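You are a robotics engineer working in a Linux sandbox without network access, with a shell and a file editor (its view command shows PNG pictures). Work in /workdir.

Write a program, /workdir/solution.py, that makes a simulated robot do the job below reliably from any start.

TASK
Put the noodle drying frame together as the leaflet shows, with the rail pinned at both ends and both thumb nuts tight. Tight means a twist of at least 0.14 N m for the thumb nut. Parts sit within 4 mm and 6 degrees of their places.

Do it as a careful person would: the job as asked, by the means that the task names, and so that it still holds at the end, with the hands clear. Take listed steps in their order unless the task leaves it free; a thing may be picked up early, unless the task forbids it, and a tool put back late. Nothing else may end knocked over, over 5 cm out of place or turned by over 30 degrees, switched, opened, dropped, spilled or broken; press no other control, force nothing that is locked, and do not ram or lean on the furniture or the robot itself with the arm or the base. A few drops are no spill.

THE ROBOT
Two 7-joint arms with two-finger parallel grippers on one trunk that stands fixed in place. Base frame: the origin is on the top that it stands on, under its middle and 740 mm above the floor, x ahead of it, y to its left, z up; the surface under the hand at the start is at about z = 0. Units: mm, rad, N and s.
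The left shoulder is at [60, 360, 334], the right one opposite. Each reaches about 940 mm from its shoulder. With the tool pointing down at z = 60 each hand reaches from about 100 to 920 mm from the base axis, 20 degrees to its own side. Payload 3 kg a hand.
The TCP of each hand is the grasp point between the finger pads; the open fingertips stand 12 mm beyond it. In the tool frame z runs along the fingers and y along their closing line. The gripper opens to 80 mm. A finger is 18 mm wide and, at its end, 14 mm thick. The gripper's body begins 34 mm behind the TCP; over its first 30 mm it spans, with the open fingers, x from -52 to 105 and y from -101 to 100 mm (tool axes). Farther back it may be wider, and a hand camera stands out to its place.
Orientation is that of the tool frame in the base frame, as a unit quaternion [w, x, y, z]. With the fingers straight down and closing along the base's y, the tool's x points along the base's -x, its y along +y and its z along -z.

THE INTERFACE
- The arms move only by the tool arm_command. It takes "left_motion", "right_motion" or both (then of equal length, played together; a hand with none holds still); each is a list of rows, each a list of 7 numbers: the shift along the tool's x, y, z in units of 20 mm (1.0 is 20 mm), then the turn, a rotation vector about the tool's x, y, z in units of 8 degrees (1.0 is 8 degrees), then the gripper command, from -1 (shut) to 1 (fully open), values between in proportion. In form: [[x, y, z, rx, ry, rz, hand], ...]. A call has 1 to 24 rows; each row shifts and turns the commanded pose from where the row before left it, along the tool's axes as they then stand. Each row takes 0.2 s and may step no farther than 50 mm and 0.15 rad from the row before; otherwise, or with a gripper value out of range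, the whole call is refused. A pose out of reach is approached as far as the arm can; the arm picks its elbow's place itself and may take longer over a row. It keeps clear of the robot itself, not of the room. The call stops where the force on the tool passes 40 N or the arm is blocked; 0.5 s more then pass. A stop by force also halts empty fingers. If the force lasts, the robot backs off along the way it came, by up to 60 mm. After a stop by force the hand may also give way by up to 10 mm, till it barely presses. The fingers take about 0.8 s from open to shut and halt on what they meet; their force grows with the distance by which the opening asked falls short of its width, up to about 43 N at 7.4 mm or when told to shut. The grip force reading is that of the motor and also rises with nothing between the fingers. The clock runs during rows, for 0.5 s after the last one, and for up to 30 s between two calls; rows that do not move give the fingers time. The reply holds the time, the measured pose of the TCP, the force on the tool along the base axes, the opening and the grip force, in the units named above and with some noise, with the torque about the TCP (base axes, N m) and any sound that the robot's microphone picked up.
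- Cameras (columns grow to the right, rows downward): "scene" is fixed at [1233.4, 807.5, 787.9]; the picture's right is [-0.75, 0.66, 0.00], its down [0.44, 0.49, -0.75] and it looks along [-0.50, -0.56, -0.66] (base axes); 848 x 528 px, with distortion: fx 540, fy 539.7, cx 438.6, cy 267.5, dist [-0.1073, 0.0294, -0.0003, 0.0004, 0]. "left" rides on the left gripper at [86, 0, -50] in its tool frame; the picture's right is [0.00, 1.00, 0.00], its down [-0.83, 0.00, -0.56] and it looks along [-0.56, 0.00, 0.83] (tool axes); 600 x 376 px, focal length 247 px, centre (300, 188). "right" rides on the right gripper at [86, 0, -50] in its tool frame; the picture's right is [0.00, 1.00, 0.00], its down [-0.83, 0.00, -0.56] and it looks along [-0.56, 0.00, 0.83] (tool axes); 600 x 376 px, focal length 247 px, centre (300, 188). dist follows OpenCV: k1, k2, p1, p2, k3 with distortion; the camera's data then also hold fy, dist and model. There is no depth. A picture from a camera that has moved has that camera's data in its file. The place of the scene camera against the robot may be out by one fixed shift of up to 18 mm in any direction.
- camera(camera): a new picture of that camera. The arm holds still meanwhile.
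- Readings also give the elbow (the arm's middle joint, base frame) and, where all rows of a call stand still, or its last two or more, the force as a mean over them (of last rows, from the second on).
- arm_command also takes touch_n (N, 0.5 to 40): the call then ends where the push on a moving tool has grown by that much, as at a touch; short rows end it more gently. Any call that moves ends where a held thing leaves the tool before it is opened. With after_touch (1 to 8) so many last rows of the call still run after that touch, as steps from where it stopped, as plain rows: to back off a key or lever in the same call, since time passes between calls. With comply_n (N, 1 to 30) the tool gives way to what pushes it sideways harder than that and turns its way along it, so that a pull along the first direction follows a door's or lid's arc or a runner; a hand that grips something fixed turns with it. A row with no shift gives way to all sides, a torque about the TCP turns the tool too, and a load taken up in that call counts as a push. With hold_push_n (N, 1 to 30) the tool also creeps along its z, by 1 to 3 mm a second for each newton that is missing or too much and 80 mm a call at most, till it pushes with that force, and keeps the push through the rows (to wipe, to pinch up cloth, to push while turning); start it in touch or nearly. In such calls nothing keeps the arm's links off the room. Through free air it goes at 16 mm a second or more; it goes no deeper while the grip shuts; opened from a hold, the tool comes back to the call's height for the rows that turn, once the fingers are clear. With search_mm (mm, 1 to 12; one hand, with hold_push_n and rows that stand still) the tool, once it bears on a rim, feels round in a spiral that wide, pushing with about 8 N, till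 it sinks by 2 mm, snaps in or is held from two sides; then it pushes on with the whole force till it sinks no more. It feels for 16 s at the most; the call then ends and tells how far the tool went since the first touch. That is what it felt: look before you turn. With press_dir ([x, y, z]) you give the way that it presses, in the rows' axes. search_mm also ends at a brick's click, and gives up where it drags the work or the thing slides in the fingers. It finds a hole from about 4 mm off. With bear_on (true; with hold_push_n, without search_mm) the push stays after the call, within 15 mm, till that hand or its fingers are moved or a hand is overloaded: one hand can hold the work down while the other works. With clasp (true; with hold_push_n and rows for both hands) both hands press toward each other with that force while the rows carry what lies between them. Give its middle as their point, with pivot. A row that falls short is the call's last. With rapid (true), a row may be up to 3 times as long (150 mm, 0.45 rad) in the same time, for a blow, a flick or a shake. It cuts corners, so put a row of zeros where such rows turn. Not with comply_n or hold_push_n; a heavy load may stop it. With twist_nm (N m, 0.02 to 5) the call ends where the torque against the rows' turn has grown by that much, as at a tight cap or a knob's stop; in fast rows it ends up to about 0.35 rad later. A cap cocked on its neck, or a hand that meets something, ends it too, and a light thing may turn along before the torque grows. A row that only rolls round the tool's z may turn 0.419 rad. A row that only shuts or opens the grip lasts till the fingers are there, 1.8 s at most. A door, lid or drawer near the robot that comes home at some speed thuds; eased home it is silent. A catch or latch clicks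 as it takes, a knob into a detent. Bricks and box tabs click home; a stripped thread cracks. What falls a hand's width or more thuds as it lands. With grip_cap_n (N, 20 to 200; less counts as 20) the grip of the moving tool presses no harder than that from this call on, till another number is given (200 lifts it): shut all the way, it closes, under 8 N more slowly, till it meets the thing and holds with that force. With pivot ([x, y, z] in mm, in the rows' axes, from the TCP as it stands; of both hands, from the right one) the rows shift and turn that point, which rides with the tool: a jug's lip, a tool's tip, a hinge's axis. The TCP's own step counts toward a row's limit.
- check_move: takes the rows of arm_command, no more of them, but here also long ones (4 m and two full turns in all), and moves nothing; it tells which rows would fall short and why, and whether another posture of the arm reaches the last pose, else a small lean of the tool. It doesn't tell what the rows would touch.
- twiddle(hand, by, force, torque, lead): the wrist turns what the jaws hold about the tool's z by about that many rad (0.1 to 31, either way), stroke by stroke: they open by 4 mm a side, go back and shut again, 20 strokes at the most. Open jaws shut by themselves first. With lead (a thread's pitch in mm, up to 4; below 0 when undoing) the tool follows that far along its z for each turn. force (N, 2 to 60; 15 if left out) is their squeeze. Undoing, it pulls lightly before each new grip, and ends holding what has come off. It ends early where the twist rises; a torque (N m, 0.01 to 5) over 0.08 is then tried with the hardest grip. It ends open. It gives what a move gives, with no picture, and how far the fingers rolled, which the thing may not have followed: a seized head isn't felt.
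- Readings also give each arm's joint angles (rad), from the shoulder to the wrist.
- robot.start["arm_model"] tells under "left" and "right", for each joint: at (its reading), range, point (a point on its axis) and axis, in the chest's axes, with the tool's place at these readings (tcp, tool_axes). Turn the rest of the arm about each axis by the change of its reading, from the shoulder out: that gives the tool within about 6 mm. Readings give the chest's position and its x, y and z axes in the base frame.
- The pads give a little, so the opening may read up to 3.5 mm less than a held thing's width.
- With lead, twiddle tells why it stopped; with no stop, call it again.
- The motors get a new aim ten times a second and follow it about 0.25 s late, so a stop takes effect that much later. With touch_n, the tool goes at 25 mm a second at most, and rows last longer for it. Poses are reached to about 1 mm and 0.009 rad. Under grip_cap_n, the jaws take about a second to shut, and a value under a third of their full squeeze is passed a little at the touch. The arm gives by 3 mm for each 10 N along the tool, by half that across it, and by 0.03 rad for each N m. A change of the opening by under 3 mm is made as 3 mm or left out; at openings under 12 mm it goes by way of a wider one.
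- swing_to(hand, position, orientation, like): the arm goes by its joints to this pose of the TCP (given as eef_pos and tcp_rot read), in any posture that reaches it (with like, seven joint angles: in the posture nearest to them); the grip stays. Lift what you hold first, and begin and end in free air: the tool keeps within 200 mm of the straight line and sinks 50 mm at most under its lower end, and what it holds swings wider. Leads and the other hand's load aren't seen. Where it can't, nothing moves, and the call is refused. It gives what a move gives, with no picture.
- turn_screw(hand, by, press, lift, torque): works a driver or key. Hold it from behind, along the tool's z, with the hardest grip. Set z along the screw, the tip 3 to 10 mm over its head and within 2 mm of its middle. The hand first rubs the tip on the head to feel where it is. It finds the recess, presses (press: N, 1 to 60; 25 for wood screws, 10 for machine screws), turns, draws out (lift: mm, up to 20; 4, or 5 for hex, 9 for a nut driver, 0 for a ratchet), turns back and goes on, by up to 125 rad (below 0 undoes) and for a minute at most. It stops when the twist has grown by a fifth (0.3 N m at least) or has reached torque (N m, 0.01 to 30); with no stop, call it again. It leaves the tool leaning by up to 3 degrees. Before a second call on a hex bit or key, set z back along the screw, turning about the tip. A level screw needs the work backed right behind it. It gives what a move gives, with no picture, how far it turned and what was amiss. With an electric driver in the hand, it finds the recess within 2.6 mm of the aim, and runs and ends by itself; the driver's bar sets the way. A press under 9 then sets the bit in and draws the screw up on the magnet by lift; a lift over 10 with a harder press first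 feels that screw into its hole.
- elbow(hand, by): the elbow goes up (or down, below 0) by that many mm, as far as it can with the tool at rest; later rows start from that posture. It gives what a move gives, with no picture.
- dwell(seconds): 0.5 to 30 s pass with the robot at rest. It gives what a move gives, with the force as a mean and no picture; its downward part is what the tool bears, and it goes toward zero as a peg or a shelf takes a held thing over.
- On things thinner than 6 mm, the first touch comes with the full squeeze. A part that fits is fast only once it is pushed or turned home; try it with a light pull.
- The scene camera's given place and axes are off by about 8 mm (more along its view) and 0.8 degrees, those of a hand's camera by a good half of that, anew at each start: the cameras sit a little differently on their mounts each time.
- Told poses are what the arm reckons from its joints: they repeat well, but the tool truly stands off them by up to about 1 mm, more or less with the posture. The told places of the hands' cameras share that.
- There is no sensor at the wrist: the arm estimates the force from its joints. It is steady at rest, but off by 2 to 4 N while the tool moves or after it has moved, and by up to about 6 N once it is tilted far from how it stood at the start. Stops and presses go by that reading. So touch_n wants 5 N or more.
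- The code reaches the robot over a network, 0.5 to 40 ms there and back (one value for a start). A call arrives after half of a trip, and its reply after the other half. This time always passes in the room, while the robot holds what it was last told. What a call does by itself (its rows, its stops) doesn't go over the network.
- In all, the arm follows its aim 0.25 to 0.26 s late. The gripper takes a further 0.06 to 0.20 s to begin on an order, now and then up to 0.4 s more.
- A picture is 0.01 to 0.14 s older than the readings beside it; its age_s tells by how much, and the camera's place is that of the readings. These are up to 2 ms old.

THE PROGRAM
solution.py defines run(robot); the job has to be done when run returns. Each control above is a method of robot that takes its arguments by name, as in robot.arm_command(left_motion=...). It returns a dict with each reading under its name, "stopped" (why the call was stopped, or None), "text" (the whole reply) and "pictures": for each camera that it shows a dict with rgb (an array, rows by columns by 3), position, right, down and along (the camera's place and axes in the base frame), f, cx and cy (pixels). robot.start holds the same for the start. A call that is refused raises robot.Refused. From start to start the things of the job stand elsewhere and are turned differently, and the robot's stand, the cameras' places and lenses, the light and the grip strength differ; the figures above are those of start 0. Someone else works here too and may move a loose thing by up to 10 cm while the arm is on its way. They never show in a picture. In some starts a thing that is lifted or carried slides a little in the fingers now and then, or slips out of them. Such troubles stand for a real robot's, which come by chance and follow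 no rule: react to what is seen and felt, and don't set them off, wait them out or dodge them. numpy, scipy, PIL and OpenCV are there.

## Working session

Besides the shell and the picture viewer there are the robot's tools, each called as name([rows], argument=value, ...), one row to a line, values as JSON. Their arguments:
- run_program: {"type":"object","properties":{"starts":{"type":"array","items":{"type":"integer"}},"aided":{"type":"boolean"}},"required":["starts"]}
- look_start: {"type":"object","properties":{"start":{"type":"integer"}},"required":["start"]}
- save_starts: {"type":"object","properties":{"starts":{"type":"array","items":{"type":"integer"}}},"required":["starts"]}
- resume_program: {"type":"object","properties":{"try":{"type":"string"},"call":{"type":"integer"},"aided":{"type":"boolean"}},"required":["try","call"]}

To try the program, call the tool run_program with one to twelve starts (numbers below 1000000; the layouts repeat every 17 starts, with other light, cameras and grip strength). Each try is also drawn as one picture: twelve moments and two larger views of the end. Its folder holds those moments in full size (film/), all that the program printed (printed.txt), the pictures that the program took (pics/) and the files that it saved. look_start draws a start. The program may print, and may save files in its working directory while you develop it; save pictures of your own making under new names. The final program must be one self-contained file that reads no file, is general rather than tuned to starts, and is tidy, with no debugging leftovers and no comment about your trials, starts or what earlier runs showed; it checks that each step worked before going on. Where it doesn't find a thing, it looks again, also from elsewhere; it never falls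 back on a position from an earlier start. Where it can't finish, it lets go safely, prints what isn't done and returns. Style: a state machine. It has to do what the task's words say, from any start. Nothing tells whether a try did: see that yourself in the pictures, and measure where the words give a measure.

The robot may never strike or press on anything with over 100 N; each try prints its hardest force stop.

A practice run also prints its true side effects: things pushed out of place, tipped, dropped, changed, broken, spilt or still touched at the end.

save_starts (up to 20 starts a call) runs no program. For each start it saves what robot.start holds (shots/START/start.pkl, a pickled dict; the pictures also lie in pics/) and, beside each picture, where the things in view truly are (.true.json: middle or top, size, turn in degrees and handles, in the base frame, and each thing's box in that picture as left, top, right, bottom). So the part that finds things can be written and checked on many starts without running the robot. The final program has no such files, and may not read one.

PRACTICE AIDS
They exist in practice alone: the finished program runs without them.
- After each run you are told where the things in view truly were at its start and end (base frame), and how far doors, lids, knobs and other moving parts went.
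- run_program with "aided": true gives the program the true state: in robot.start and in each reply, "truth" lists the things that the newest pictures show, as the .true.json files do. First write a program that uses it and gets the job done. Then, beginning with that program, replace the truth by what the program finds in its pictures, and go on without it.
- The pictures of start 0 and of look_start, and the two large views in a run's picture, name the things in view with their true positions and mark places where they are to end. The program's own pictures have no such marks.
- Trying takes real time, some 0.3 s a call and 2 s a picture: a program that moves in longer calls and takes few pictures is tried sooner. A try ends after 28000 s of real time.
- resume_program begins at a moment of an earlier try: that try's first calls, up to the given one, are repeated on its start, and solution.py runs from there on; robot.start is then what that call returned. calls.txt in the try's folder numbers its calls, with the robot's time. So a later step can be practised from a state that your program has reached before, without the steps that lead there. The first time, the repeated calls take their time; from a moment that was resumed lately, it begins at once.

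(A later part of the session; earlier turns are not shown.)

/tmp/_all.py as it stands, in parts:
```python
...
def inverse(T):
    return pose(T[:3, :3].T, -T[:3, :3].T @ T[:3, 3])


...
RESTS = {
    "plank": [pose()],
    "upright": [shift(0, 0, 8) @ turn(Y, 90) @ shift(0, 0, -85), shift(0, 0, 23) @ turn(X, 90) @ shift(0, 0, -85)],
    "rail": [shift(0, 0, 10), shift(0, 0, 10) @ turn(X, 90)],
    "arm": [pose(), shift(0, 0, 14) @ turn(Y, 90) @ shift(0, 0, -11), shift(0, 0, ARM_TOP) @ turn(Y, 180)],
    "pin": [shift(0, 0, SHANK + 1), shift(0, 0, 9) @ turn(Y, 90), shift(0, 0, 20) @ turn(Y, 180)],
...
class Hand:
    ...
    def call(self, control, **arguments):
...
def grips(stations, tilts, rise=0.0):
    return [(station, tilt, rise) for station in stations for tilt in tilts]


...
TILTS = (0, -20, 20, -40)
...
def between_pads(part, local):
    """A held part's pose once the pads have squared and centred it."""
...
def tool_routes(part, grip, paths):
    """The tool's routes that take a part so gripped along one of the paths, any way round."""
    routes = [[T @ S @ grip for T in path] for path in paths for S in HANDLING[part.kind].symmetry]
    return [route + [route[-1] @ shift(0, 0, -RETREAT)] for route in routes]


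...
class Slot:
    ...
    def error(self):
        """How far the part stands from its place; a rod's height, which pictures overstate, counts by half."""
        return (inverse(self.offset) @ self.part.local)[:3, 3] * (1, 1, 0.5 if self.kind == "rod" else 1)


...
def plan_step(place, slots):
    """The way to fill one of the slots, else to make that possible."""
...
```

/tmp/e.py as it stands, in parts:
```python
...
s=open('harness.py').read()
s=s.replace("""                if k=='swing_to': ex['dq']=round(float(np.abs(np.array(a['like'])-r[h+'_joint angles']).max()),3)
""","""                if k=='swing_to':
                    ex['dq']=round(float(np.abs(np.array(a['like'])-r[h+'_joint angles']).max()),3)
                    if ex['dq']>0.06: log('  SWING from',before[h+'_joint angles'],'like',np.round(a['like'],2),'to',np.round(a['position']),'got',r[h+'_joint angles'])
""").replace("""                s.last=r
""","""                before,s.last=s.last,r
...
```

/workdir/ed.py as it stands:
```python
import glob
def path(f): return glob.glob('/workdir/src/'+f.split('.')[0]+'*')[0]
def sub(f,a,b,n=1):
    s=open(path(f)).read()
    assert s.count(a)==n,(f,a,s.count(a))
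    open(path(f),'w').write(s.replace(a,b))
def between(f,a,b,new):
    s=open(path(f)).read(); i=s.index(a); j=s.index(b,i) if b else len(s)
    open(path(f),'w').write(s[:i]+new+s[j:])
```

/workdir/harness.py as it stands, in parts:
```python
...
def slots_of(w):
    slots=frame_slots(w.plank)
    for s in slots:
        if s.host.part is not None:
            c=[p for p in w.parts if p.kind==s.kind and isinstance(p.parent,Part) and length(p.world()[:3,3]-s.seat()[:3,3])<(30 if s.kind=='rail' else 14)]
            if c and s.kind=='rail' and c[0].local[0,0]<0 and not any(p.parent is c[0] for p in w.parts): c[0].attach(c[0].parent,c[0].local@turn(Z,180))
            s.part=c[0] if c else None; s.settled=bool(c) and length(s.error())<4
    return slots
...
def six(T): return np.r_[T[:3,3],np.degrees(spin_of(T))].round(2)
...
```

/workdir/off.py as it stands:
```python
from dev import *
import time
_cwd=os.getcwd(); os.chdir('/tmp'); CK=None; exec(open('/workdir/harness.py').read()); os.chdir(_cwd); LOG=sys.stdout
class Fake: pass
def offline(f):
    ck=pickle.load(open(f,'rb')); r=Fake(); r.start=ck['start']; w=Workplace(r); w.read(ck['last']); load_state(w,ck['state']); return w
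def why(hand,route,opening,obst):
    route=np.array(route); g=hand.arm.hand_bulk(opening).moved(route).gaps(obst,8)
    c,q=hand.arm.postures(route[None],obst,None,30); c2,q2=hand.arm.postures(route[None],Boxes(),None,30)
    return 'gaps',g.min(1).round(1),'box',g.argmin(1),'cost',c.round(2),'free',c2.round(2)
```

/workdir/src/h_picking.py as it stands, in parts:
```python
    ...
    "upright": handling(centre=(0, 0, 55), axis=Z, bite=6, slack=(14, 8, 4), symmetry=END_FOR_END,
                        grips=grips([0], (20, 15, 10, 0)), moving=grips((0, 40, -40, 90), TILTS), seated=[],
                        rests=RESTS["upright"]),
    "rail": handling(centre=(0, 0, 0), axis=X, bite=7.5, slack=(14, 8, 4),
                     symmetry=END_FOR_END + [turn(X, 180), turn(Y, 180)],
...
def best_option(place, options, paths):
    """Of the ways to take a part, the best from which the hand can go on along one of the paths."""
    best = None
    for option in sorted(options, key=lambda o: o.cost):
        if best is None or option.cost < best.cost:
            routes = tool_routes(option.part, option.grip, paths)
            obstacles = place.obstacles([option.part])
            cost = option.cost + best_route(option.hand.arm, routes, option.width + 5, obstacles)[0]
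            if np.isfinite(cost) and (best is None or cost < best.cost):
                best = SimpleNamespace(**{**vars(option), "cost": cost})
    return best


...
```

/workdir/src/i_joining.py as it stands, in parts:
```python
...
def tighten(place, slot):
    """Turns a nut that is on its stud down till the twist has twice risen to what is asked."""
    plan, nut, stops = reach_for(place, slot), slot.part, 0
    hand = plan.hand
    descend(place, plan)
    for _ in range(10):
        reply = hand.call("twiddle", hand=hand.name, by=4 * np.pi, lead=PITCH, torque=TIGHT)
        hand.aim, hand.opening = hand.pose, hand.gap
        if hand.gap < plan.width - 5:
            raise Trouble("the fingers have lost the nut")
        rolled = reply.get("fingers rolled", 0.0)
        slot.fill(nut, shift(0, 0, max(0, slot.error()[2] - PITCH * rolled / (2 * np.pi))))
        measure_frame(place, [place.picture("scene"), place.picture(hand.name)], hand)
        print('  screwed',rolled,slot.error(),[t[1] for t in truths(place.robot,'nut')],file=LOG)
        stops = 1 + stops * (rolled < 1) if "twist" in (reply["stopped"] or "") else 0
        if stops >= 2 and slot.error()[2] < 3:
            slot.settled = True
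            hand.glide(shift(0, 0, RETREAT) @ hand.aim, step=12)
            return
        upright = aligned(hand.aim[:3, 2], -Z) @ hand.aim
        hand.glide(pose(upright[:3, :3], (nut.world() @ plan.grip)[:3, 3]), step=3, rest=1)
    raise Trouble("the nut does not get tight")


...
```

```bash
cd /workdir && cat > e_.py <<'E'
from ed import *
sub('h_','''            routes = tool_routes(option.part, option.grip, paths)
            obstacles = place.obstacles([option.part])
''','''            routes = tool_routes(option.part, inverse(between_pads(option.part, inverse(option.grip))), paths)
            obstacles = place.obstacles([option.part])
''')
sub('h_','''                        grips=grips([0], (20, 15, 10, 0)), moving=grips((0, 40, -40, 90), TILTS), seated=[],
                        rests=RESTS["upright"]),''','''                        grips=grips([0], (20, 15, 10, 0)),
                        moving=grips((0, 40, -40, 90), TILTS) + grips((0, 40, -40), (0, -20), 3.5), seated=[],
                        rests=RESTS["upright"]),''')
E
python3 e_.py && cat > t3_.py <<'E'
from off import *
w=offline('runs/046_start142/ck_01.pkl'); slots=slots_of(w)
t=time.time()
plan,slot=plan_step(w,[s for s in slots if s.kind=='upright' and not s.part]); print(plan.part.kind,plan.hand.name,plan.cost,six(plan.grip),plan.rest is not None and six(plan.rest),slot,time.time()-t)
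E
python3 t3_.py | cut -c1-200; grep -n -E "twidd|screwed|TROUBLE|STATE settle|REACH nut" runs/046_start149/log.txt | cut -c1-250 | head -70
```

```text
upright left 4.678415625519588 [ -11.52   -1.56   57.33 -113.38   -7.66 -131.95] [ 444.   -153.      8.     69.28   69.28  -69.28] None 6.850369453430176
405:STATE settle
681:STATE settle
688:REACH nut right 0.09 [-0.01  0.04  7.49] [  -0.04    0.13   16.    146.95 -102.89    1.21]
691:#364 t=595.4 twidd r [620.1, -9.8, 242.1] F[2.2, -0.8, -1.8] gap 38.5 {'by': 12.57, 'lead': 1.0, 'torque': 0.22} 
698:  screwed 12.566 [0.02 0.06 5.84] [[619.0, -11.0, 232.0], [444.0, 625.0, 8.0]]
700:#368 t=646.5 twidd r [618.2, -11.7, 240.5] F[2.7, 2.0, -1.3] gap 38.5 {'by': 12.57, 'lead': 1.0, 'torque': 0.22} 
707:  screwed 12.566 [-0.14  0.11  2.95] [[619.0, -11.0, 230.0], [444.0, 625.0, 8.0]]
709:#372 t=698.0 twidd r [617.1, -11.2, 238.6] F[2.2, 1.4, -0.8] gap 39.0 {'by': 12.57, 'lead': 1.0, 'torque': 0.22} 
717:  screwed 12.566 [-0.15  0.11  0.91] [[619.0, -11.0, 228.0], [444.0, 625.0, 8.0]]
719:#376 t=712.7 twidd r [619.2, -10.9, 237.1] F[0.4, 0.8, 0.7] gap 36.9 {'by': 12.57, 'lead': 1.0, 'torque': 0.22} STOP the twist at the wrist rose to the
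727:  screwed 0.314 [-0.1   0.15  0.97] [[619.0, -11.0, 228.0], [444.0, 625.0, 8.0]]
729:#380 t=726.4 twidd r [618.7, -10.6, 237.2] F[0.3, 1.0, 1.3] gap 35.9 {'by': 12.57, 'lead': 1.0, 'torque': 0.22} STOP the twist at the wrist rose to the
738:  screwed 0.035 [-0.1   0.13  0.88] [[619.0, -11.0, 228.0], [444.0, 625.0, 8.0]]
741:STATE settle
812:STATE settle
819:REACH nut left 0.0 [ 0.04 -0.    6.83] [  -0.01   -0.14   16.   -137.33 -115.23   -1.12]
822:#427 t=822.7 twidd l [655.3, 216.8, 242.0] F[1.1, -0.9, 0.8] gap 38.2 {'by': 12.57, 'lead': 1.0, 'torque': 0.22} 
829:  screwed 12.566 [0.13 0.01 5.39] [[619.0, -11.0, 228.0], [656.0, 216.0, 232.0]]
831:#431 t=874.1 twidd l [655.7, 215.6, 239.7] F[1.7, -1.0, 0.5] gap 38.2 {'by': 12.57, 'lead': 1.0, 'torque': 0.22} 
838:  screwed 12.566 [ 0.11 -0.03  3.51] [[619.0, -11.0, 228.0], [656.0, 216.0, 230.0]]
840:#435 t=926.6 twidd l [656.5, 215.0, 238.1] F[1.7, -0.2, -0.4] gap 37.7 {'by': 12.57, 'lead': 1.0, 'torque': 0.22} 
847:  screwed 12.566 [0.02 0.   1.57] [[619.0, -11.0, 228.0], [656.0, 216.0, 228.0]]
849:#439 t=950.0 twidd l [657.2, 215.2, 237.5] F[1.2, -1.1, 0.4] gap 39.0 {'by': 12.57, 'lead': 1.0, 'torque': 0.22} STOP the twist at the wrist rose to the
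857:  screwed 0.384 [0.08 0.07 1.19] [[619.0, -11.0, 228.0], [656.0, 216.0, 228.0]]
859:#443 t=988.0 twidd l [654.1, 217.4, 237.0] F[1.5, -0.2, 0.5] gap 36.1 {'by': 12.57, 'lead': 1.0, 'torque': 0.22} STOP the twist at the wrist rose to the
867:  screwed 3.543 [0.1  0.05 0.95] [[619.0, -11.0, 228.0], [656.0, 216.0, 228.0]]
869:#447 t=1018.6 twidd l [656.0, 216.2, 236.7] F[1.6, -0.5, 1.0] gap 37.2 {'by': 12.57, 'lead': 1.0, 'torque': 0.22} STOP the twist at the wrist rose to the
876:  screwed 3.526 [ 0.12 -0.    0.96] [[619.0, -11.0, 228.0], [656.0, 216.0, 228.0]]
878:#451 t=1047.8 twidd l [655.3, 216.8, 237.4] F[1.9, 0.3, 0.2] gap 36.1 {'by': 12.57, 'lead': 1.0, 'torque': 0.22} STOP the twist at the wrist rose to the
885:  screwed 3.421 [0.1  0.01 1.  ] [[619.0, -11.0, 228.0], [656.0, 216.0, 228.0]]
887:#455 t=1077.1 twidd l [655.9, 215.6, 237.2] F[1.5, 0.4, 0.2] gap 36.4 {'by': 12.57, 'lead': 1.0, 'torque': 0.22} STOP the twist at the wrist rose to the
894:  screwed 3.403 [0.08 0.02 0.85] [[619.0, -11.0, 228.0], [656.0, 216.0, 228.0]]
896:#459 t=1106.9 twidd l [656.1, 215.8, 236.9] F[1.2, -0.2, 0.7] gap 36.1 {'by': 12.57, 'lead': 1.0, 'torque': 0.22} STOP the twist at the wrist rose to the
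903:  screwed 3.421 [0.07 0.02 0.96] [[619.0, -11.0, 228.0], [656.0, 216.0, 228.0]]
905:#463 t=1136.4 twidd l [655.6, 215.7, 236.9] F[1.2, 0.4, 1.2] gap 35.9 {'by': 12.57, 'lead': 1.0, 'torque': 0.22} STOP the twist at the wrist rose to the
912:  screwed 3.403 [0.06 0.04 1.  ] [[619.0, -11.0, 228.0], [656.0, 216.0, 228.0]]
914:TROUBLE the nut does not get tight
940:STATE settle
966:STATE settle
976:REACH nut left 0.09 [-0.1  -0.06  0.56] [   0.03   -0.     16.    -89.9  -155.7     0.13]
979:#499 t=1191.6 twidd l [655.6, 216.1, 236.7] F[0.2, 0.3, 0.4] gap 39.3 {'by': 12.57, 'lead': 1.0, 'torque': 0.22} STOP the twist at the wrist rose to the
986:  screwed 0.384 [0.05 0.04 1.08] [[619.0, -11.0, 228.0], [656.0, 216.0, 228.0]]
988:#503 t=1222.2 twidd l [654.7, 217.1, 237.6] F[1.0, 0.4, 0.0] gap 37.2 {'by': 12.57, 'lead': 1.0, 'torque': 0.22} STOP the twist at the wrist rose to the
995:  screwed 4.904 [0.09 0.03 0.87] [[619.0, -11.0, 228.0], [656.0, 216.0, 228.0]]
997:#507 t=1249.9 twidd l [656.0, 215.7, 237.0] F[2.4, 0.2, 0.5] gap 36.4 {'by': 12.57, 'lead': 1.0, 'torque': 0.22} STOP the twist at the wrist rose to the
1005:  screwed 3.211 [ 0.24 -0.02  0.49] [[619.0, -11.0, 228.0], [656.0, 216.0, 228.0]]
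1007:#511 t=1266.7 twidd l [655.6, 216.1, 237.1] F[2.0, 0.9, 0.2] gap 38.2 {'by': 12.57, 'lead': 1.0, 'torque': 0.22} STOP the twist at the wrist rose to the
1015:  screwed 0.681 [0.06 0.02 0.87] [[619.0, -11.0, 228.0], [656.0, 216.0, 228.0]]
1018:STATE settle
1292:TROUBLE the rod has slipped out of the fingers
1408:STATE settle
```

```bash
cd /workdir && cat > e_.py <<'E'
from ed import *
sub('i_','''    """Turns a nut that is on its stud down till the twist has twice risen to what is asked."""''','''    """Turns a nut that is on its stud down till the twist has risen to what is asked again and again:
    twice where the fingers stop at once, four times where they first slide on the nut."""''')
sub('i_','''        stops = 1 + stops * (rolled < 1) if "twist" in (reply["stopped"] or "") else 0
        if stops >= 2 and slot.error()[2] < 3:''','''        stops = stops + 1 if "twist" in (reply["stopped"] or "") else 0
        if stops >= (2 if rolled < 1 else 4) and slot.error()[2] < 3:''')
sub('i_','''    for _ in range(10):
        reply = hand.call("twiddle"''','''    for _ in range(12):
        reply = hand.call("twiddle"''')
E
python3 e_.py; for s in 147 143 140; do echo == $s; cat runs/046_start$s/printed.txt; done; grep -n -B22 -A6 "TROUBLE something is in the way" runs/046_start147/log.txt | cut -c1-220
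```

```text
== 147
Trouble: something is in the way where the nut was to be put down.
Trouble: something has been moved.
The frame is together.
== 143
Trouble: the fingers missed the nut.
The frame is together.
== 140
Trouble: something has been moved.
The frame is together.
145-STATE pick
146-#70 t=136.0 swing l [668.7, 418.4, 62.0] F[0.3, -0.3, 1.7] gap 79.8 {'dq': 0.006} 
147-#71 t=137.3 swing l [756.1, 262.0, 83.8] F[-0.4, 0.7, -0.3] gap 79.8 {'dq': 0.004} 
148-#72 t=138.5 swing l [790.8, 96.1, 120.5] F[1.1, 0.0, -0.2] gap 79.8 {'dq': 0.039} 
149-#73 t=139.4 swing l [790.9, 96.9, 72.1] F[0.6, -0.1, 0.5] gap 79.8 {'dq': 0.038} 
150-#74 camera left
151-   = v017l
152-#75 camera scene
153-   = v018s
154-#76 t=142.0 arm_c l [792.0, 96.1, 61.8] F[-0.4, 0.6, 1.4] gap 39.1 {'rows': 4} 
155-#77 t=144.7 arm_c l [792.0, 95.9, 16.5] F[0.0, -0.3, 0.2] gap 39.1 {'touch_n': 15, 'rows': 11} 
156-#78 t=146.0 arm_c l [792.0, 96.0, 16.5] F[0.1, -0.3, 0.2] gap 22.9 {'rows': 2} 
157-#79 t=147.5 arm_c l [791.5, 96.2, 70.7] F[0.3, -0.5, -1.1] gap 22.9 {'rows': 5} 
158-STATE relay
159-#80 t=149.1 swing l [763.9, 203.3, 65.4] F[-0.1, 0.4, -0.4] gap 22.9 {'dq': 0.026} 
160-#81 t=150.6 swing l [695.5, 314.6, 62.1] F[0.5, -0.2, 0.5] gap 22.9 {'dq': 0.011} 
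161-#82 t=152.8 swing l [588.2, 409.4, 61.7] F[0.9, -0.7, -0.1] gap 22.9 {'dq': 0.012} 
162-#83 camera left
163-   = v019l
164-  grip nut 0.8 63
165-#84 t=155.8 arm_c l [589.8, 409.1, 25.2] F[-0.5, 0.3, 0.9] gap 22.9 {'touch_n': 7, 'rows': 14} STOP the force on the tool changed by a
166-#85 t=157.9 arm_c l [587.5, 410.7, 60.6] F[0.1, 0.2, -0.9] gap 22.9 {'rows': 4} 
167:TROUBLE something is in the way where the nut was to be put down
168-STATE recover
169-#86 t=159.4 dwell r [331.5, -719.1, 379.9] F[-0.2, 0.8, -1.0] gap 80.0 {'seconds': 1} 
170-STATE inspect
171-#87 t=161.3 swing l [643.7, 216.5, 121.1] F[0.1, 0.7, -0.2] gap 22.9 {'dq': 0.007} 
172-#88 t=163.0 swing l [648.3, 48.2, 218.7] F[0.4, -1.0, -2.0] gap 22.9 {'dq': 0.008} 
173-#89 t=164.8 swing l [619.5, -80.8, 357.1] F[0.2, 0.1, -2.1] gap 22.9 {'dq': 0.032} 
```

```bash
cd /workdir && grep -n -B16 -A3 "TROUBLE the fingers missed" runs/046_start143/log.txt | cut -c1-220; grep -n -E "^TROUBLE|^PLAN|SEEK|ASTRAY" runs/046_start140/log.txt | cut -c1-170
```

```text
111-CHECKPOINT 00 call 51 cpu 18.7
112-FETCH nut inf True
113-PLAN nut left 0.22 [790.31 114.27   0.  ] [  0.     0.    16.   177.27  31.26  -0.  ] [372. 734.   0.] cpu 32.0
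114-STATE pick
115-#52 t=95.3 swing l [741.6, 144.6, 128.6] F[0.3, 2.1, -0.6] gap 80.0 {'dq': 0.007} 
116-#53 t=96.7 swing l [789.5, 114.3, 70.6] F[-1.0, 1.3, 1.3] gap 80.0 {'dq': 0.022} 
117-#54 camera left
118-   = v012l
119-#55 camera scene
120-   = v013s
121-  hole left -1 [0. 0. 1.] 175 0.15
122-  hole left -1 [-0. -1. -0.] 174 1.08
123-#56 t=98.8 arm_c l [790.5, 116.0, 61.8] F[0.8, -0.2, 0.9] gap 39.0 {'rows': 4} 
124-#57 t=101.5 arm_c l [790.6, 115.8, 16.2] F[-0.2, 1.5, 2.1] gap 39.0 {'touch_n': 15, 'rows': 11} 
125-#58 t=102.8 arm_c l [790.6, 115.9, 16.1] F[-0.2, 1.5, 2.1] gap 0.0 {'rows': 2} 
126-#59 t=104.1 arm_c l [790.6, 115.9, 16.1] F[-0.3, 1.5, 2.1] gap 39.0 {'rows': 2} 
127:TROUBLE the fingers missed the nut
128-STATE recover
129-#60 t=105.6 dwell r [330.0, -720.3, 379.6] F[-0.1, 0.5, 1.2] gap 80.0 {'seconds': 1} 
130-#61 t=107.9 arm_c l [790.8, 115.2, 56.2] F[-0.4, 0.0, -3.5] gap 39.0 {'touch_n': 20, 'rows': 5} 
116:PLAN nut right 0.32 [ 583.55 -147.8    -0.01] [ -0.     0.    16.   177.27 -31.26   0.  ] [ 480. -634.    0.] cpu 40.2
151:PLAN nut right 0.62 [ 582.63 -215.61   -0.01] [ -0.     0.    16.   173.87 -46.59   0.  ] [ 372. -706.    0.] cpu 57.6
181:PLAN arm left 2.74 [287.16 416.54  -0.  ] [   0.    -47.     17.35 -116.4  -116.4   -20.53] [480. 446.   0.] cpu 77.8
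215:PLAN rail right 3.21 [ 501.25 -159.72    9.98] [  -0.     -0.      6.87    0.   -160.01   -0.02] [ 264. -634.   10.] cpu 99.5
248:PLAN upright right 2.51 [536.42 211.5    8.07] [  -8.79   -0.     55.   -147.44   -0.01 -103.24] False cpu 119.3
293:PLAN upright right 0.75 [528.12 131.19   8.02] [  -8.83   -0.     55.   -147.44   -0.02 -103.23] False cpu 121.0
339:PLAN rail right 2.29 [ 264. -634.   10.] [140.     0.     7.18 175.73   0.   -38.96] False cpu 122.9
542:PLAN pin right 0.88 [519.24  45.39  29.  ] [  0.    -8.5   17.79 -90.73 -90.73 -52.38] False cpu 144.1
601:PLAN pin right 0.68 [598.04 114.16  29.  ] [   4.25   -7.36   17.79  -61.82 -107.07  -35.69] False cpu 147.6
661:PLAN arm right 2.34 [419.6  272.39  -0.03] [   0.      0.     15.    127.28 -127.28    0.  ] False cpu 153.9
681:TROUBLE something has been moved
734:SEEK 416.5367343616662 261.3742744136357 [('nut', [372.0, -706.0, 0.0, 0.0, 0.0, 0.0], 0.99), ('arm', [418.27, 201.55, -0.0, -0.0, 0.0, 88.98], 0.97)] []
735:PLAN arm left 1.71 [480. 446.   0.] [  0.     0.    15.   127.28 127.28   0.  ] False cpu 169.4
779:PLAN arm right 1.33 [418.27 201.55  -0.  ] [  -0.      0.     16.61  120.95 -120.95   12.71] False cpu 172.2
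856:PLAN nut right 1.18 [ 372. -706.    0.] [   0.      0.     16.     90.   -155.88   -0.  ] False cpu 187.7
1002:PLAN nut right 0.68 [ 480. -634.    0.] [   0.      0.     17.92  129.86 -108.96   17.1 ] False cpu 197.1
1138:PLAN rod right 0.51 [ 423.54 -569.67   15.97] [ -0.     0.     7.5   -0.   179.99  -0.  ] False cpu 215.5
1185:PLAN rod right 0.51 [ 422.63 -529.8    15.99] [  -0.      0.      9.42   -0.   -165.01    0.  ] False cpu 225.5
1233:PLAN rod right 1.01 [ 421.94 -485.31   16.01] [  -0.     -0.      9.42    0.   -165.01   -0.  ] False cpu 235.3
1285:PLAN rod right 1.25 [ 421.13 -443.38   16.03] [  -0.     -0.     10.39    0.   -150.01   -0.  ] False cpu 242.6
1336:PLAN rod right 6.62 [ 420.33 -401.15   16.06] [  -0.     -0.     10.39    0.   -150.     -0.  ] False cpu 252.7
1385:PLAN rod right 3.08 [ 419.56 -359.04   16.1 ] [  30.     -0.      9.42    0.   -165.01   -0.  ] False cpu 255.4
1465:ASTRAY rod [2.33 0.37 0.41]
1466:ASTRAY rod [3.51 0.39 0.41]
1467:ASTRAY rod [2.08 0.55 0.18]
1468:ASTRAY rod [2.51 0.91 0.15]
1469:ASTRAY rod [2.9  1.11 0.23]
```

```bash
cd /workdir && cat runs/0{36,39,41,43,44,46}_*/printed.txt | sort | uniq -c | sort -rn | cut -c1-170; for d in runs/0{36,39,41,43,44,46}_*; do n=$(grep -c "slipped" $d/printed.txt); [ $n -gt 0 ] && echo $d $n $(grep -h "slipped" $d/printed.txt | awk '{print $3}' | tr '\n' ' ') "|" $(tail -1 $d/printed.txt | cut -c1-40); done
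```

```text
     66 The frame is together.
     21 Trouble: something has been moved.
     18 Trouble: no upright can be taken to its place.
     18 Trouble: no nut can be taken to its place.
      9 Trouble: no pin can be taken to its place.
      7 Trouble: the nut has slipped out of the fingers.
      5 Trouble: the upright has slipped out of the fingers.
      5 Trouble: the place of the pin is not where it should be.
      4 Trouble: the rail is not where it was.
      4 Trouble: the fingers missed the rail.
      4 Trouble: the fingers missed the nut.
      4 Trouble: the arm has slipped out of the fingers.
      3 Trouble: the nut does not get tight.
      3 Trouble: something is in the way where the nut was to be put down.
      3 Trouble: no hand can get at the rod in the frame.
      2 Trouble: the nut does not sit in the fingers as it should.
      2 Trouble: no clear way for the right arm.
      2 Not done: upright, rail, pin, pin, arm, arm, nut, nut, rod, rod, rod, rod, rod, rod
      2 Not done: nut, rod, rod, rod, rod, rod, rod
      1 Trouble: the upright does not lie where it was thought to.
      1 Trouble: the rod has slipped out of the fingers.
      1 Trouble: the rod cannot be brought to its place as it is held.
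      1 Trouble: the rail does not sit in its place.
      1 Trouble: the pin does not sit in the fingers as it should.
      1 Trouble: the pin does not go in.
      1 Trouble: the nut does not go in.
      1 Trouble: the hand met something over the upright.
      1 Trouble: the fingers missed the arm.
      1 Trouble: the arm does not sit in the fingers as it should.
      1 Trouble: the arm does not get to its place.
      1 Trouble: no rod can be taken to its place.
      1 Trouble: no hand can get at the arm in the frame.
      1 Trouble: no clear way for the left arm.
      1 Not done: rail, pin, pin, arm, arm, nut, nut, rod, rod, rod, rod, rod, rod
      1 Not done: pin, arm, arm, nut, nut, rod, rod, rod, rod, rod, rod
runs/036_start71 1 arm | The frame is together.
runs/036_start75 1 arm | The frame is together.
runs/039_start86 2 upright nut | The frame is together.
runs/039_start89 1 nut | The frame is together.
runs/039_start90 1 upright | The frame is together.
runs/041_start107 1 nut | The frame is together.
runs/043_start115 1 nut | Not done: nut, rod, rod, rod, rod, rod,
runs/043_start120 1 upright | The frame is together.
runs/043_start123 1 upright | Not done: pin, arm, arm, nut, nut, rod,
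runs/044_start128 2 nut arm | Not done: nut, rod, rod, rod, rod, rod,
runs/044_start129 1 nut | The frame is together.
runs/046_start142 1 upright | Not done: upright, rail, pin, pin, arm,
runs/046_start146 1 nut | The frame is together.
runs/046_start148 1 arm | The frame is together.
runs/046_start149 1 rod | The frame is together.
```

```bash
cd /workdir && cat src/d_finding.py
```

```text
# ----------------------------------------------------------------------------
# Finding things in pictures
# ----------------------------------------------------------------------------

# Ranges of redness, blueness and brightness (see colour_logs), each less the table's
COLOURS = {
    "table": ((-0.2, 0.17), (-0.15, 0.13), (-1.3, 1.0)),
    "brown": ((0.45, 1.0), (-0.27, 0.2), (-1.9, 0.3)),
    "pale": ((0.25, 0.7), (-0.29, 0.04), (-0.9, 1.0)),
    "red": ((0.72, 3.0), (0.24, 2.0), (-2.7, 0.2)),
    "brass": ((0.08, 0.8), (-2.0, -0.23), (-1.6, 1.2)),
    "blue": ((-0.4, 0.3), (0.15, 1.0), (-2.2, 0.0)),
    "glare": ((0.08, 0.6), (0.06, 0.5), (0.1, 3.0)),
}
WOOD = {"brown", "pale"}

# How each kind of thing can lie, the usual ways first
RESTS = {
    "plank": [pose()],
    "upright": [shift(0, 0, 8) @ turn(Y, 90) @ shift(0, 0, -85), shift(0, 0, 23) @ turn(X, 90) @ shift(0, 0, -85)],
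    "rail": [shift(0, 0, 10), shift(0, 0, 10) @ turn(X, 90)],
    "arm": [pose(), shift(0, 0, 14) @ turn(Y, 90) @ shift(0, 0, -11), shift(0, 0, ARM_TOP) @ turn(Y, 180)],
    "pin": [shift(0, 0, SHANK + 1), shift(0, 0, 9) @ turn(Y, 90), shift(0, 0, 20) @ turn(Y, 180)],
    "nut": [pose(), shift(0, 0, 12.4) @ turn(Y, 90) @ shift(0, 0, -8), shift(0, 0, NUT_TOP) @ turn(Y, 180)],
    "rod": [shift(0, 0, 16), shift(0, 0, ROD_RADIUS), shift(0, 0, PLANK_TOP + SHOULDER + ARM_TOP + 2)],
    "block": [pose()],
}
LONG = {"upright": Z, "rail": X, "arm": Y, "rod": X}
FLAT = (8, 8, 0.06, 0.03, 0.03, 4)     # leeway of a thing that lies on the table
ROUGH = (10, 10, 10, 0.8, 0.8, 4)      # the same, as an uncorrected camera sees it
ASKEW = (5, 5, 5, 6, 6, 4)             # leeway of a thing that has fallen on others
CONVINCING = 0.63                      # least merit of a thing that counts as seen


def colour_logs(view):
    red, green, blue = np.log(view.smooth + 4).transpose(2, 0, 1)
    return np.dstack([red - green, blue + red / 2 - 1.5 * green, green])


def table_colour(view):
    """The commonest blue-green colour in a view."""
    logs = colour_logs(view)[::3, ::3].reshape(-1, 3)
    logs = logs[(logs[:, 0] < -0.05) & (logs[:, 1] < -0.05) & (logs[:, 1] > -0.45)]
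    return np.median(logs, axis=0) if len(logs) > 2000 else None


def colour_map(view, colour):
    """How well each pixel fits a colour, from 0 to 1."""
    if colour not in view.cache:
        logs = colour_logs(view) - view.table_colour
        low, high = np.array(COLOURS[colour]).T
        depth = np.minimum(logs - low, high - logs) / (0.08, 0.08, 0.3)
        view.cache[colour] = np.clip(depth.min(2) + 0.5, 0, 1).astype(np.float32)
    return view.cache[colour]


def corners(boxes):
    signs = np.array(list(itertools.product(both(1), repeat=3)))
    return np.array([carry(T, signs * (half + radius))
                     for T, half, radius in zip(boxes.poses, boxes.halves, boxes.radii)]).reshape(-1, 8, 3)


def silhouette(view, boxes):
    """The pixels that boxes cover."""
    mask, camera = np.zeros(view.rgb.shape[:2], np.uint8), view.camera
    for box in corners(boxes):
        depth = carry(inverse(camera), box)[:, 2]
        if depth.max() > 10:
            front, back = box[depth > 10], box[depth <= 10]
            a, b = depth[depth > 10, None], depth[None, depth <= 10]
            cut = front[:, None] + ((a - 10) / (a - b))[..., None] * (back[None] - front[:, None])
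            pixels = view.project(np.vstack([front, cut.reshape(-1, 3)]), camera)
            cv2.fillConvexPoly(mask, cv2.convexHull(np.round(pixels).astype(np.int32)), 1)
    return mask


def ground(region, cell, height=0.0):
    """A grid of points over ((x0, x1), (y0, y1)), indexed by y and x."""
    x, y = np.meshgrid(*[np.arange(low, high, cell) for low, high in region])
    return np.dstack([x, y, np.full_like(x, height)])


def guesses(view, shape, rest, region, known, count):
    """Poses within a region at which a patch of the thing's colour has its outline."""
    box = corners(shape.hull.moved(rest))
    if shape.kind == "pin" and abs(rest[2, 2]) > 0.5:
        box = box[1:]
    low, high = box.min((0, 1)), box.max((0, 1))
    size = (high - low)[:2].max()
    cell = 2.0 if size < 100 else 3.0
    reach = int((np.abs([low[:2], high[:2]]).max() * 1.15 + 30) / cell)
    points = ground([(a - reach * cell, b + reach * cell) for a, b in region], cell, (low[2] + high[2]) / 2)
    pixels = view.project(points)
    alike = [p.shape.solid.grown(2).moved(p.world(view.tools)) for p in known
             if p.kind == "leaflet" or p.shape.colour == shape.colour or WOOD >= {p.shape.colour, shape.colour}]
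    hidden = silhouette(view, Boxes.joined([view.bulk] + alike))
    seen = sample(1 - hidden.astype(np.float32), pixels)
    patch = sample(colour_map(view, shape.colour), pixels) * seen
    sight = view.camera[:3, 3] - points[patch > 0.5].mean(0) if (patch > 0.5).any() else Z
    smear = min(length(sight[:2]) / max(sight[2], 1), 1.5) * (high[2] - low[2]) / 2
    round_about = size < 30 and abs(rest[2, 2]) > 0.5
    best, yaws = None, None
    for yaw in [0] if round_about else np.arange(0, 360 if shape.kind == "pin" else 180, min(1300 / size, 30)):
        inner = np.zeros((2 * reach + 1,) * 2, np.uint8)
        for b in box:
            outline = carry(turn(Z, yaw), b)[:, :2] / cell + reach
            cv2.fillConvexPoly(inner, cv2.convexHull(np.round(outline * 16).astype(np.int32)), 1, shift=4)
        away = cv2.distanceTransform(1 - inner, cv2.DIST_L2, 3) * cell
        halo = (away > smear + 1) & (away < smear + 10)
        template = (inner / inner.sum() - 1.0 * halo / halo.sum()).astype(np.float32)
        score = cv2.matchTemplate(patch, template, cv2.TM_CCORR)
        score = cv2.GaussianBlur(score, (0, 0), 1.0)
        if best is None:
            best, yaws = score, np.zeros(score.shape)
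        else:
            yaws[score > best] = yaw
            best = np.maximum(best, score)
    found = []
    spacing = int(max((high - low)[:2].min() / 2, 12) / cell) * 2 + 1
    peaks = np.argwhere((best >= cv2.dilate(best, np.ones((spacing, spacing), np.uint8))) & (best > 0.25))
    for row, column in sorted(peaks.tolist(), key=lambda p: -best[p[0], p[1]])[:count]:
        x, y, _ = points[row + reach, column + reach]
        found.append((best[row, column], shift(x, y, 0) @ turn(Z, yaws[row, column]) @ rest))
    return found


def leaflet_guess(views, region):
    """The pose at which the leaflet's outline has the table outside it and none inside."""
    edges = SHAPES["leaflet"].edges[::16]
    outward = unit(edges[:, 6:9] + edges[:, 9:12])
    yaws = np.arange(-40, 41, 5)
    for cell in (24, 8, 3):
        spots = ground(region, cell).reshape(-1, 1, 3)
        scores = np.zeros((len(yaws), len(spots)))
        for (k, yaw), view in itertools.product(enumerate(yaws), views):
            out, inner = (view.project(spots + carry(turn(Z, yaw), edges[:, :3] + s * cell * outward)) for s in (1, -1))
            table = colour_map(view, "table")
            scores[k] += ((sample(table, out) - 1.5 * sample(table, inner)) * view.inside(inner)).sum(1)
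        k, spot = np.unravel_index(scores.argmax(), scores.shape)
        region = [(middle - 2 * cell, middle + 2 * cell) for middle in spots[spot, 0, :2]]
        best = shift(spots[spot, 0]) @ turn(Z, yaws[k])
        yaws = yaws[k] + np.arange(-3, 4) * cell / 14
    return best


def find_leaflet(views):
    """The leaflet, if its outline is borne out by one of the views."""
    guess = leaflet_guess(views, ((100, 800), both(600)))
    for view in views:
        seen = Part("leaflet", guess)
        search([view], seen, [], (16, 16, 10, 0, 0, 2))
        result = fit([view], [seen], {seen: ROUGH})
        if result.share(seen) > 0.8 and result.amount(seen) > 35:
            return Part("leaflet", guess)
    return None


def colour_fit(views, part, others):
    """How much of the part's bulk shows its colour, less what spills over its outline
    (0 to 1), and the largest share of the part that one view shows free of glare."""
    filled, spilt, shown = [np.zeros(0)], [np.zeros(1)], 0.0
    for view in views:
        T, eye = part.world(view.tools), view.camera[:3, 3]
        near = [o.shape.solid.grown(1).moved(o.world(view.tools)) for o in others if o is not part]
        points = carry(T, part.shape.inner_points())
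        pixels = view.project(points)
        clear = view.inside(pixels) & (sample(colour_map(view, "glare"), pixels) < 0.5)
        clear[clear] = ~Boxes.joined([view.bulk] + near).hide(points[clear], eye)
        if clear.mean() < 0.15:
            continue
        shown, colour = max(shown, clear.mean()), colour_map(view, part.shape.colour)
        filled.append(sample(colour, pixels[clear]))
        e = view.visible_edges(part, others)
        beside = (e.pixels + e.normals * (2 + 2.5 * view.focal[0] / length(T[:3, 3] - eye)))[e.rim]
        taken = silhouette(view, Boxes.joined(near + [part.shape.solid.moved(T)]))
        spilt.append(sample(colour, beside[sample(taken, beside) == 0]))
    filled = np.concatenate(filled)
    return filled.sum() / max(len(filled), 1) * (1 - np.concatenate(spilt).mean()), shown


def merit(views, part, others, leeway):
    """Fits a part to the views and tells how convincing it is there, from 0 to 1."""
    share = fit(views, [part], {part: leeway}, others).share(part)
    return float(np.sqrt(share * colour_fit(views, part, others)[0]))


def rolled_over(views, rail, others):
    """Whether close views show a rail's pin holes, as dark spots, in other faces than its pose has them."""
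    votes = 0
    for view, end, normal in itertools.product(views, both(1), (Z, -Z, Y, -Y)):
        T, eye = rail.world(view.tools), view.camera[:3, 3]
        points = carry(T, np.outer(end * (PIN_X + np.array([3, 1.5, 0, -1.5, -3, -13, -16])), X) + 10 * normal)
        sight, pixels = eye - points[2], view.project(points)
        screens = Boxes.joined([view.bulk] + [o.shape.solid.grown(2).moved(o.world(view.tools))
                                              for o in others if o is not rail])
        if (length(sight) < 450 and angle_between(sight, T[:3, :3] @ normal) < 62 and view.inside(pixels).all()
                and not screens.hide(points, eye).any()):
            red = sample(view.smooth, pixels)[:, 0]
            ratio = red[:5].min() / max(red[5:].min(), 1)
            print('  hole',view.mount.parent,end,normal,round(length(sight)),round(ratio,2),file=LOG)
            votes += (int(ratio < 0.55) - int(ratio > 0.8)) * (1 if normal[2] else -1)
    return votes < 0


def colour_along(views, part, others, span):
    """By how much a long part has to be slid along to cover most of its colour and least of the table's."""
    axis, steps = LONG[part.kind], np.arange(-span, span + 1)
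    reach = span + int(np.ptp(part.shape.edges[:, :3] @ axis) / 2)
    line = carry(part.local, part.shape.middle() + np.outer(np.arange(-reach, reach + 1), axis))
    shown = np.zeros(len(line))
    for view in views:
        screens = Boxes.joined([view.bulk] + [o.shape.solid.grown(1).moved(o.world(view.tools)) for o in others])
        own, table = (sample(colour_map(view, colour), view.project(line)) for colour in (part.shape.colour, "table"))
        shown += (own - table) * ~screens.hide(line, view.camera[:3, 3])
    return steps[np.argmax(np.convolve(shown, np.ones(len(line) - 2 * span), "valid") - 0.05 * np.abs(steps))]


def slid_along(views, part, others, span):
    """Slides a long part that lies loose to where the views show its ends, and tells whether that was far."""
    if part.kind not in LONG:
        return False
    axis, others = LONG[part.kind], [other for other in others if other is not part]
    trials = []
    for step, reach in ((0, span), (colour_along(views, part, others, span), 5)):
        slid = Part(part.kind, part.local @ shift(step * axis))
        search_in(part.local, views, slid, others, np.r_[reach * axis, 0, 0, 0])
        trials += [(colour_fit(views, slid, others)[0], slid.local)] if apart(slid.local, part.local)[0] > 7 else []
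    score, best = max(trials, key=lambda trial: trial[0], default=(0, None))
    print('  along',part.kind,[(round(t[0],3),round(apart(t[1], part.local)[0])) for t in trials],trials and round(colour_fit(views, part, others)[0],3),file=LOG)
    if not trials or score < colour_fit(views, part, others)[0] + 0.02:
        return False
    part.local = best
    return True


def askew(views, view, part, others):
    """A part that one view shows, tried at all heights and slants: how convincing it is then, and the part."""
    part, middle = Part(part.kind, part.local), carry(part.local, part.shape.middle())
    sight, along = unit(middle - view.camera[:3, 3]), np.ptp(part.shape.edges[:, :3], axis=0).argmax()
    part.local = shift(sight * 14 / sight[2]) @ part.local
    axes = aligned(-Z, sight) @ turn(Z, heading(part.local[:3, along]))
    search_in(axes, views, part, others, (6, 6, 26, 0 if part.kind in ("rod", "pin") else 24, 18, 3))
    score = merit(views, part, others, ASKEW)
    depth = -carry(part.local, part.shape.edges[:, :3])[:, 2].min()
    return score - 0.06 if depth < 3 else 0.0, part


def find(kind, views, known, region, count=1, rests=None, leeway=FLAT):
    """Up to count things of a kind that the hands' cameras show within a region, the most convincing
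    first. Unless it is told how they lie, they may lie in any way, also askew on other things."""
    shape, trials = SHAPES[kind], []
    doubt = {"plank": 45, "pin": 8, "nut": 8, "rod": 10}.get(kind, 16)
    spans = (doubt, doubt, leeway[2], 0, 0, {"pin": 15, "nut": 15, "rod": 2.5}.get(kind, 5))
    for rest in rests or RESTS[kind]:
        seeds = [(score, T, view) for view in views if view.mount.parent
                 for score, T in guesses(view, shape, rest, region, known, count + 2)]
        tried = []
        for _, T, view in sorted(seeds, key=lambda seed: -seed[0]):
            if len(tried) > 2 * count + 2 or any(length(T[:3, 3] - t[:3, 3]) < 7 for t in tried):
                continue
            tried.append(T)
            for flip in (0, 180) if kind in ("upright", "arm", "nut") and abs(rest[2, 2]) < 0.5 else (0,):
                part = Part(kind, T @ inverse(rest) @ turn(Z, flip) @ rest)
                search([view], part, known, spans)
                if not rests and colour_fit([view], part, known)[0] > 0.35:
                    trials.append(askew(views, view, part, known))
                slid_along(views, part, known, 40)
                trials.append((merit(views, part, known, leeway), part))
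    found, solid = [], [other for other in known if (kind, other.kind) != ("pin", "block")]
    for score, part in sorted(trials, key=lambda trial: -trial[0]):
        part.score = score
        taken = Boxes.joined([other.shape.solid.moved(other.world(views[0].tools)) for other in solid + found])
        if score > CONVINCING and shape.solid.moved(part.local).gaps(taken).min() > -4:
            if kind == "rail" and rolled_over(views, part, known):
                part.local = part.local @ turn(X, 90)
            found.append(part)
    if 0 < len(found) < count:
        found += find(kind, views, known + found, region, count - len(found), rests, leeway)
    return found[:count]


def around(T, radius):
    return [(middle - radius, middle + radius) for middle in T[:2, 3]]


def calibrate(views, plank, others):
    """Corrects the cameras' mounts so that all views agree about the plank."""
    matches = []
    for view in views:
        seen = Part("plank", plank.local)
        doubt = 10 + 0.075 * apart(view.camera, plank.local)[0]
        search_in(view.camera, [view], seen, others, (doubt, doubt, 20, 0, 0, 2))
        result = fit([view], [seen], {seen: ROUGH}, others, (5, 4, 2.5, 1.5))
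        if result.share(seen) > 0.7:
            result.matches[0].part = plank
            matches += result.matches
    if matches:
        fit(views, [plank], {plank: FLAT, **camera_leeway(views)}, others, (40, 12, 4, 1.5), matches)
    return {m.view for m in matches}


def camera_leeway(views):
    free = {}
    for view in views:
        if view.mount.parent:
            free[view.mount] = (6, 6, 6, 0.6, 0.6, 0.6)
            free[view.tools[view.mount.parent]] = (0.5, 0.5, 0.5, 0.08, 0.08, 0.08)
        else:
            free[view.mount] = (15, 15, 15, 0.9, 0.9, 0.9)
    return free
```

```bash
cd /workdir && for d in runs/0{36,39,41,43,44,46}_*; do grep -q "slipped" $d/printed.txt || continue; echo "== $d"; awk '/TROUBLE the .* has slipped/{print prev2; print prev; print; want=1} /^#[0-9]+ t=/{prev2=prev; prev=$0} /^SEEK/{if(want){print; if($0 ~ /\[\]$/) want=0}}' $d/log.txt | cut -c1-130,131-260 | sed -E 's/ F\[[^]]*\]//; s/([0-9]+\.[0-9])[0-9]+/\1/g' | cut -c1-200 | head -7; done
```

```text
== runs/036_start71
#305 t=422.1 arm_c l [646.7, 491.2, 15.6] gap 27.5 {'rows': 2} 
#306 t=423.5 arm_c l [646.3, 490.9, 69.9] gap 0.0 {'rows': 4} STOP the held thing left the tool; the 
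TROUBLE the arm has slipped out of the fingers
SEEK 645.8 490.9 [('nut', [516.0, -418.0, 0.0, 0.0, 0.0, 0.0], 0.9), ('arm', [645.9, 491.0, 0.0, 0.0, 0.0, 81.3], 0.9)] []
== runs/036_start75
#310 t=479.8 arm_c l [742.4, 758.9, 71.5] gap 27.7 {'rows': 4} 
#312 t=481.3 swing l [792.1, 583.8, 168.9] gap 0.0 {'dq': 0.0} STOP the held thing left the tool; the 
TROUBLE the arm has slipped out of the fingers
SEEK 791.0 586.5 [('nut', [372.0, 734.0, 0.0, 0.0, 0.0, 0.0], 0.9), ('arm', [796.7, 600.9, 13.9, -90.0, 53.0, 90.0], 0.9)] []
== runs/039_start86
#150 t=291.8 arm_c l [770.4, 448.3, 17.6] gap 46.0 {'rows': 2} 
#151 t=293.2 arm_c l [770.2, 448.2, 70.3] gap 0.0 {'rows': 4} STOP the held thing left the tool; the 
TROUBLE the upright has slipped out of the fingers
SEEK 824.7 445.8 [('nut', [588.0, -382.0, 0.0, 0.0, 0.0, 0.0], 0.9), ('upright', [825.5, 446.4, 8.0, -125.9, 2.8, 125.9], 0.9)] []
#521 t=887.3 arm_c l [403.7, 612.5, 70.7] gap 23.5 {'rows': 4} 
#523 t=889.1 swing l [560.7, 510.3, 165.2] gap 0.0 {'dq': 0.1} STOP the held thing left the tool; the 
TROUBLE the nut has slipped out of the fingers
== runs/039_start89
#68 t=118.5 arm_c r [584.1, -148.7, 71.8] gap 24.3 {'rows': 4} 
#69 t=120.1 swing r [571.9, -336.4, 72.6] gap 0.0 {'dq': 0.0} STOP the held thing left the tool; the 
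TROUBLE the nut has slipped out of the fingers
SEEK 572.3 -334.0 [('nut', [583.1, -216.0, -0.0, 0.0, 0.0, -0.0], 0.9), ('nut', [577.6, -305.7, -1.4, -0.9, 6.2, 2.1], 0.9)] []
== runs/039_start90
#134 t=278.9 arm_c l [722.2, 363.8, 17.2] gap 46.0 {'rows': 2} 
#135 t=280.5 arm_c l [721.9, 363.7, 72.6] gap 23.5 {'rows': 5} STOP the held thing left the tool; the 
TROUBLE the upright has slipped out of the fingers
SEEK 775.9 369.6 [('nut', [552.0, 662.0, 0.0, 0.0, 0.0, 0.0], 0.9), ('upright', [779.3, 374.9, 8.0, 122.7, 9.4, -122.7], 0.9)] []
== runs/041_start107
#479 t=860.1 arm_c l [551.3, 624.3, 16.2] gap 24.6 {'rows': 2} 
#480 t=861.6 arm_c l [550.7, 624.5, 71.2] gap 0.0 {'rows': 4} STOP the held thing left the tool; the 
TROUBLE the nut has slipped out of the fingers
SEEK 550.8 624.7 [('rail', [1.8, 0.1, 97.7, 0.1, -0.2, -0.1], 0.9), ('nut', [549.7, 627.1, 12.4, -84.9, 57.6, 84.9], 0.8)] []
== runs/043_start115
#56 t=101.6 arm_c l [889.6, 74.1, 24.6] gap 24.1 {'rows': 2} 
#57 t=102.9 arm_c l [889.5, 74.5, 78.2] gap 0.0 {'rows': 4} STOP the held thing left the tool; the 
TROUBLE the nut has slipped out of the fingers
SEEK 892.9 73.2 [('nut', [854.7, -28.5, 0.0, -0.0, -0.0, 0.0], 0.9), ('nut', [887.2, 108.3, 16.0, -0.0, 180.0, -0.0], 0.9)] []
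== runs/043_start120
#176 t=340.2 arm_c l [771.0, 447.4, 18.0] gap 45.8 {'rows': 2} 
#177 t=341.6 arm_c l [770.8, 448.6, 73.2] gap 7.7 {'rows': 4} STOP the held thing left the tool; the 
TROUBLE the upright has slipped out of the fingers
SEEK 825.5 446.1 [('nut', [732.0, -382.0, 0.0, 0.0, 0.0, 0.0], 0.9), ('upright', [827.5, 446.5, 8.0, -126.1, 2.4, 126.1], 0.9)] []
== runs/043_start123
#195 t=378.4 arm_c r [473.5, 120.8, 73.2] gap 45.7 {'rows': 4} 
#197 t=379.8 swing r [536.8, 96.0, 131.2] gap 0.0 {'dq': 0.1} STOP the held thing left the tool; the 
TROUBLE the upright has slipped out of the fingers
SEEK 596.9 120.3 [('block', [575.2, -30.0, 0.0, -0.0, -0.0, 90.0], 0.8), ('upright', [577.6, 113.3, 8.0, 125.8, 3.1, -125.8], 0.9)] ['pin']
SEEK 466.9 -9.6 [('block', [575.2, -30.0, 0.0, -0.0, -0.0, 90.0], 0.8), ('upright', [577.6, 113.3, 8.0, 125.8, 3.1, -125.8], 0.9)] ['pin']
SEEK 466.9 250.3 [('block', [575.2, -30.0, 0.0, -0.0, -0.0, 90.0], 0.8), ('upright', [577.6, 113.3, 8.0, 125.8, 3.1, -125.8], 0.9)] ['pin']
SEEK 750 170 [('block', [575.2, -30.0, 0.0, -0.0, -0.0, 90.0], 0.8), ('upright', [577.6, 113.3, 8.0, 125.8, 3.1, -125.8], 0.9)] ['pin']
== runs/044_start128
#77 t=139.2 arm_c l [791.6, 161.5, 19.5] gap 24.2 {'rows': 2} 
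#78 t=140.8 arm_c l [791.2, 160.8, 74.4] gap 0.0 {'rows': 4} STOP the held thing left the tool; the 
TROUBLE the nut has slipped out of the fingers
SEEK 791.2 160.7 [('nut', [444.0, 626.0, 0.0, 0.0, 0.0, 0.0], 0.9), ('nut', [809.0, 174.3, 12.4, 42.5, 82.5, -42.5], 0.9)] []
#365 t=521.8 arm_c l [721.2, 568.3, 70.5] gap 27.7 {'rows': 4} 
#367 t=523.4 swing l [714.7, 438.9, 171.8] gap 0.0 {'dq': 0.0} STOP the held thing left the tool; the 
TROUBLE the arm has slipped out of the fingers
== runs/044_start129
#85 t=154.7 arm_c l [834.2, 108.4, 73.4] gap 22.7 {'rows': 4} 
#86 t=156.2 swing l [811.9, 166.2, 73.2] gap 0.0 {'dq': 0.0} STOP the held thing left the tool; the 
TROUBLE the nut has slipped out of the fingers
SEEK 811.0 163.9 [('nut', [480.0, 626.0, 0.0, 0.0, 0.0, 0.0], 0.9), ('nut', [822.5, 140.8, -0.0, -0.0, -0.0, 0.0], 0.9)] []
== runs/046_start142
#130 t=268.6 arm_c l [706.4, 366.4, 72.4] gap 45.8 {'rows': 4} 
#132 t=270.4 swing l [701.4, 325.2, 96.1] gap 1.6 {'dq': 0.0} STOP the held thing left the tool; the 
TROUBLE the upright has slipped out of the fingers
SEEK 747.9 346.6 [('nut', [480.0, 554.0, 0.0, 0.0, 0.0, 0.0], 0.9), ('upright', [768.2, 353.1, 14.7, 89.8, 42.8, -115.7], 0.9)] []
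== runs/046_start146
#67 t=118.8 swing l [480.0, 626.8, 62.5] gap 22.4 {'dq': 0.0} 
#69 t=121.5 arm_c l [483.0, 625.9, 31.2] gap 0.0 {'touch_n': 7, 'rows': 13} STOP the held thing left the tool; the 
TROUBLE the nut has slipped out of the fingers
SEEK 482.3 626.7 [('nut', [808.0, 154.8, 0.0, 0.0, -0.0, 0.0], 0.9), ('nut', [481.5, 627.5, 0.0, 0.0, -0.0, 0.0], 0.8)] []
== runs/046_start148
#299 t=439.2 arm_c l [699.7, 710.2, 16.2] gap 27.7 {'rows': 2} 
#300 t=440.7 arm_c l [699.9, 710.7, 72.2] gap 0.0 {'rows': 5} STOP the held thing left the tool; the 
TROUBLE the arm has slipped out of the fingers
SEEK 700.1 711.0 [('nut', [825.2, -1.0, 0.0, 0.0, 0.0, -0.0], 0.9), ('arm', [699.7, 714.1, -0.0, -0.0, 0.0, 137.4], 0.9)] []
== runs/046_start149
#657 t=1488.3 arm_c r [712.9, -117.9, 81.3] gap 10.7 {'rows': 4} 
#659 t=1489.9 swing r [728.1, -274.0, 201.6] gap 0.0 {'dq': 0.0} STOP the held thing left the tool; the 
TROUBLE the rod has slipped out of the fingers
SEEK 726.6 -269.5 [('nut', [0.0, -0.0, 192.4, 0.0, 0.0, 0.0], 0.9), ('rod', [741.3, -272.3, 19.4, -1.7, 0.4, 153.0], 0.9)] []
```

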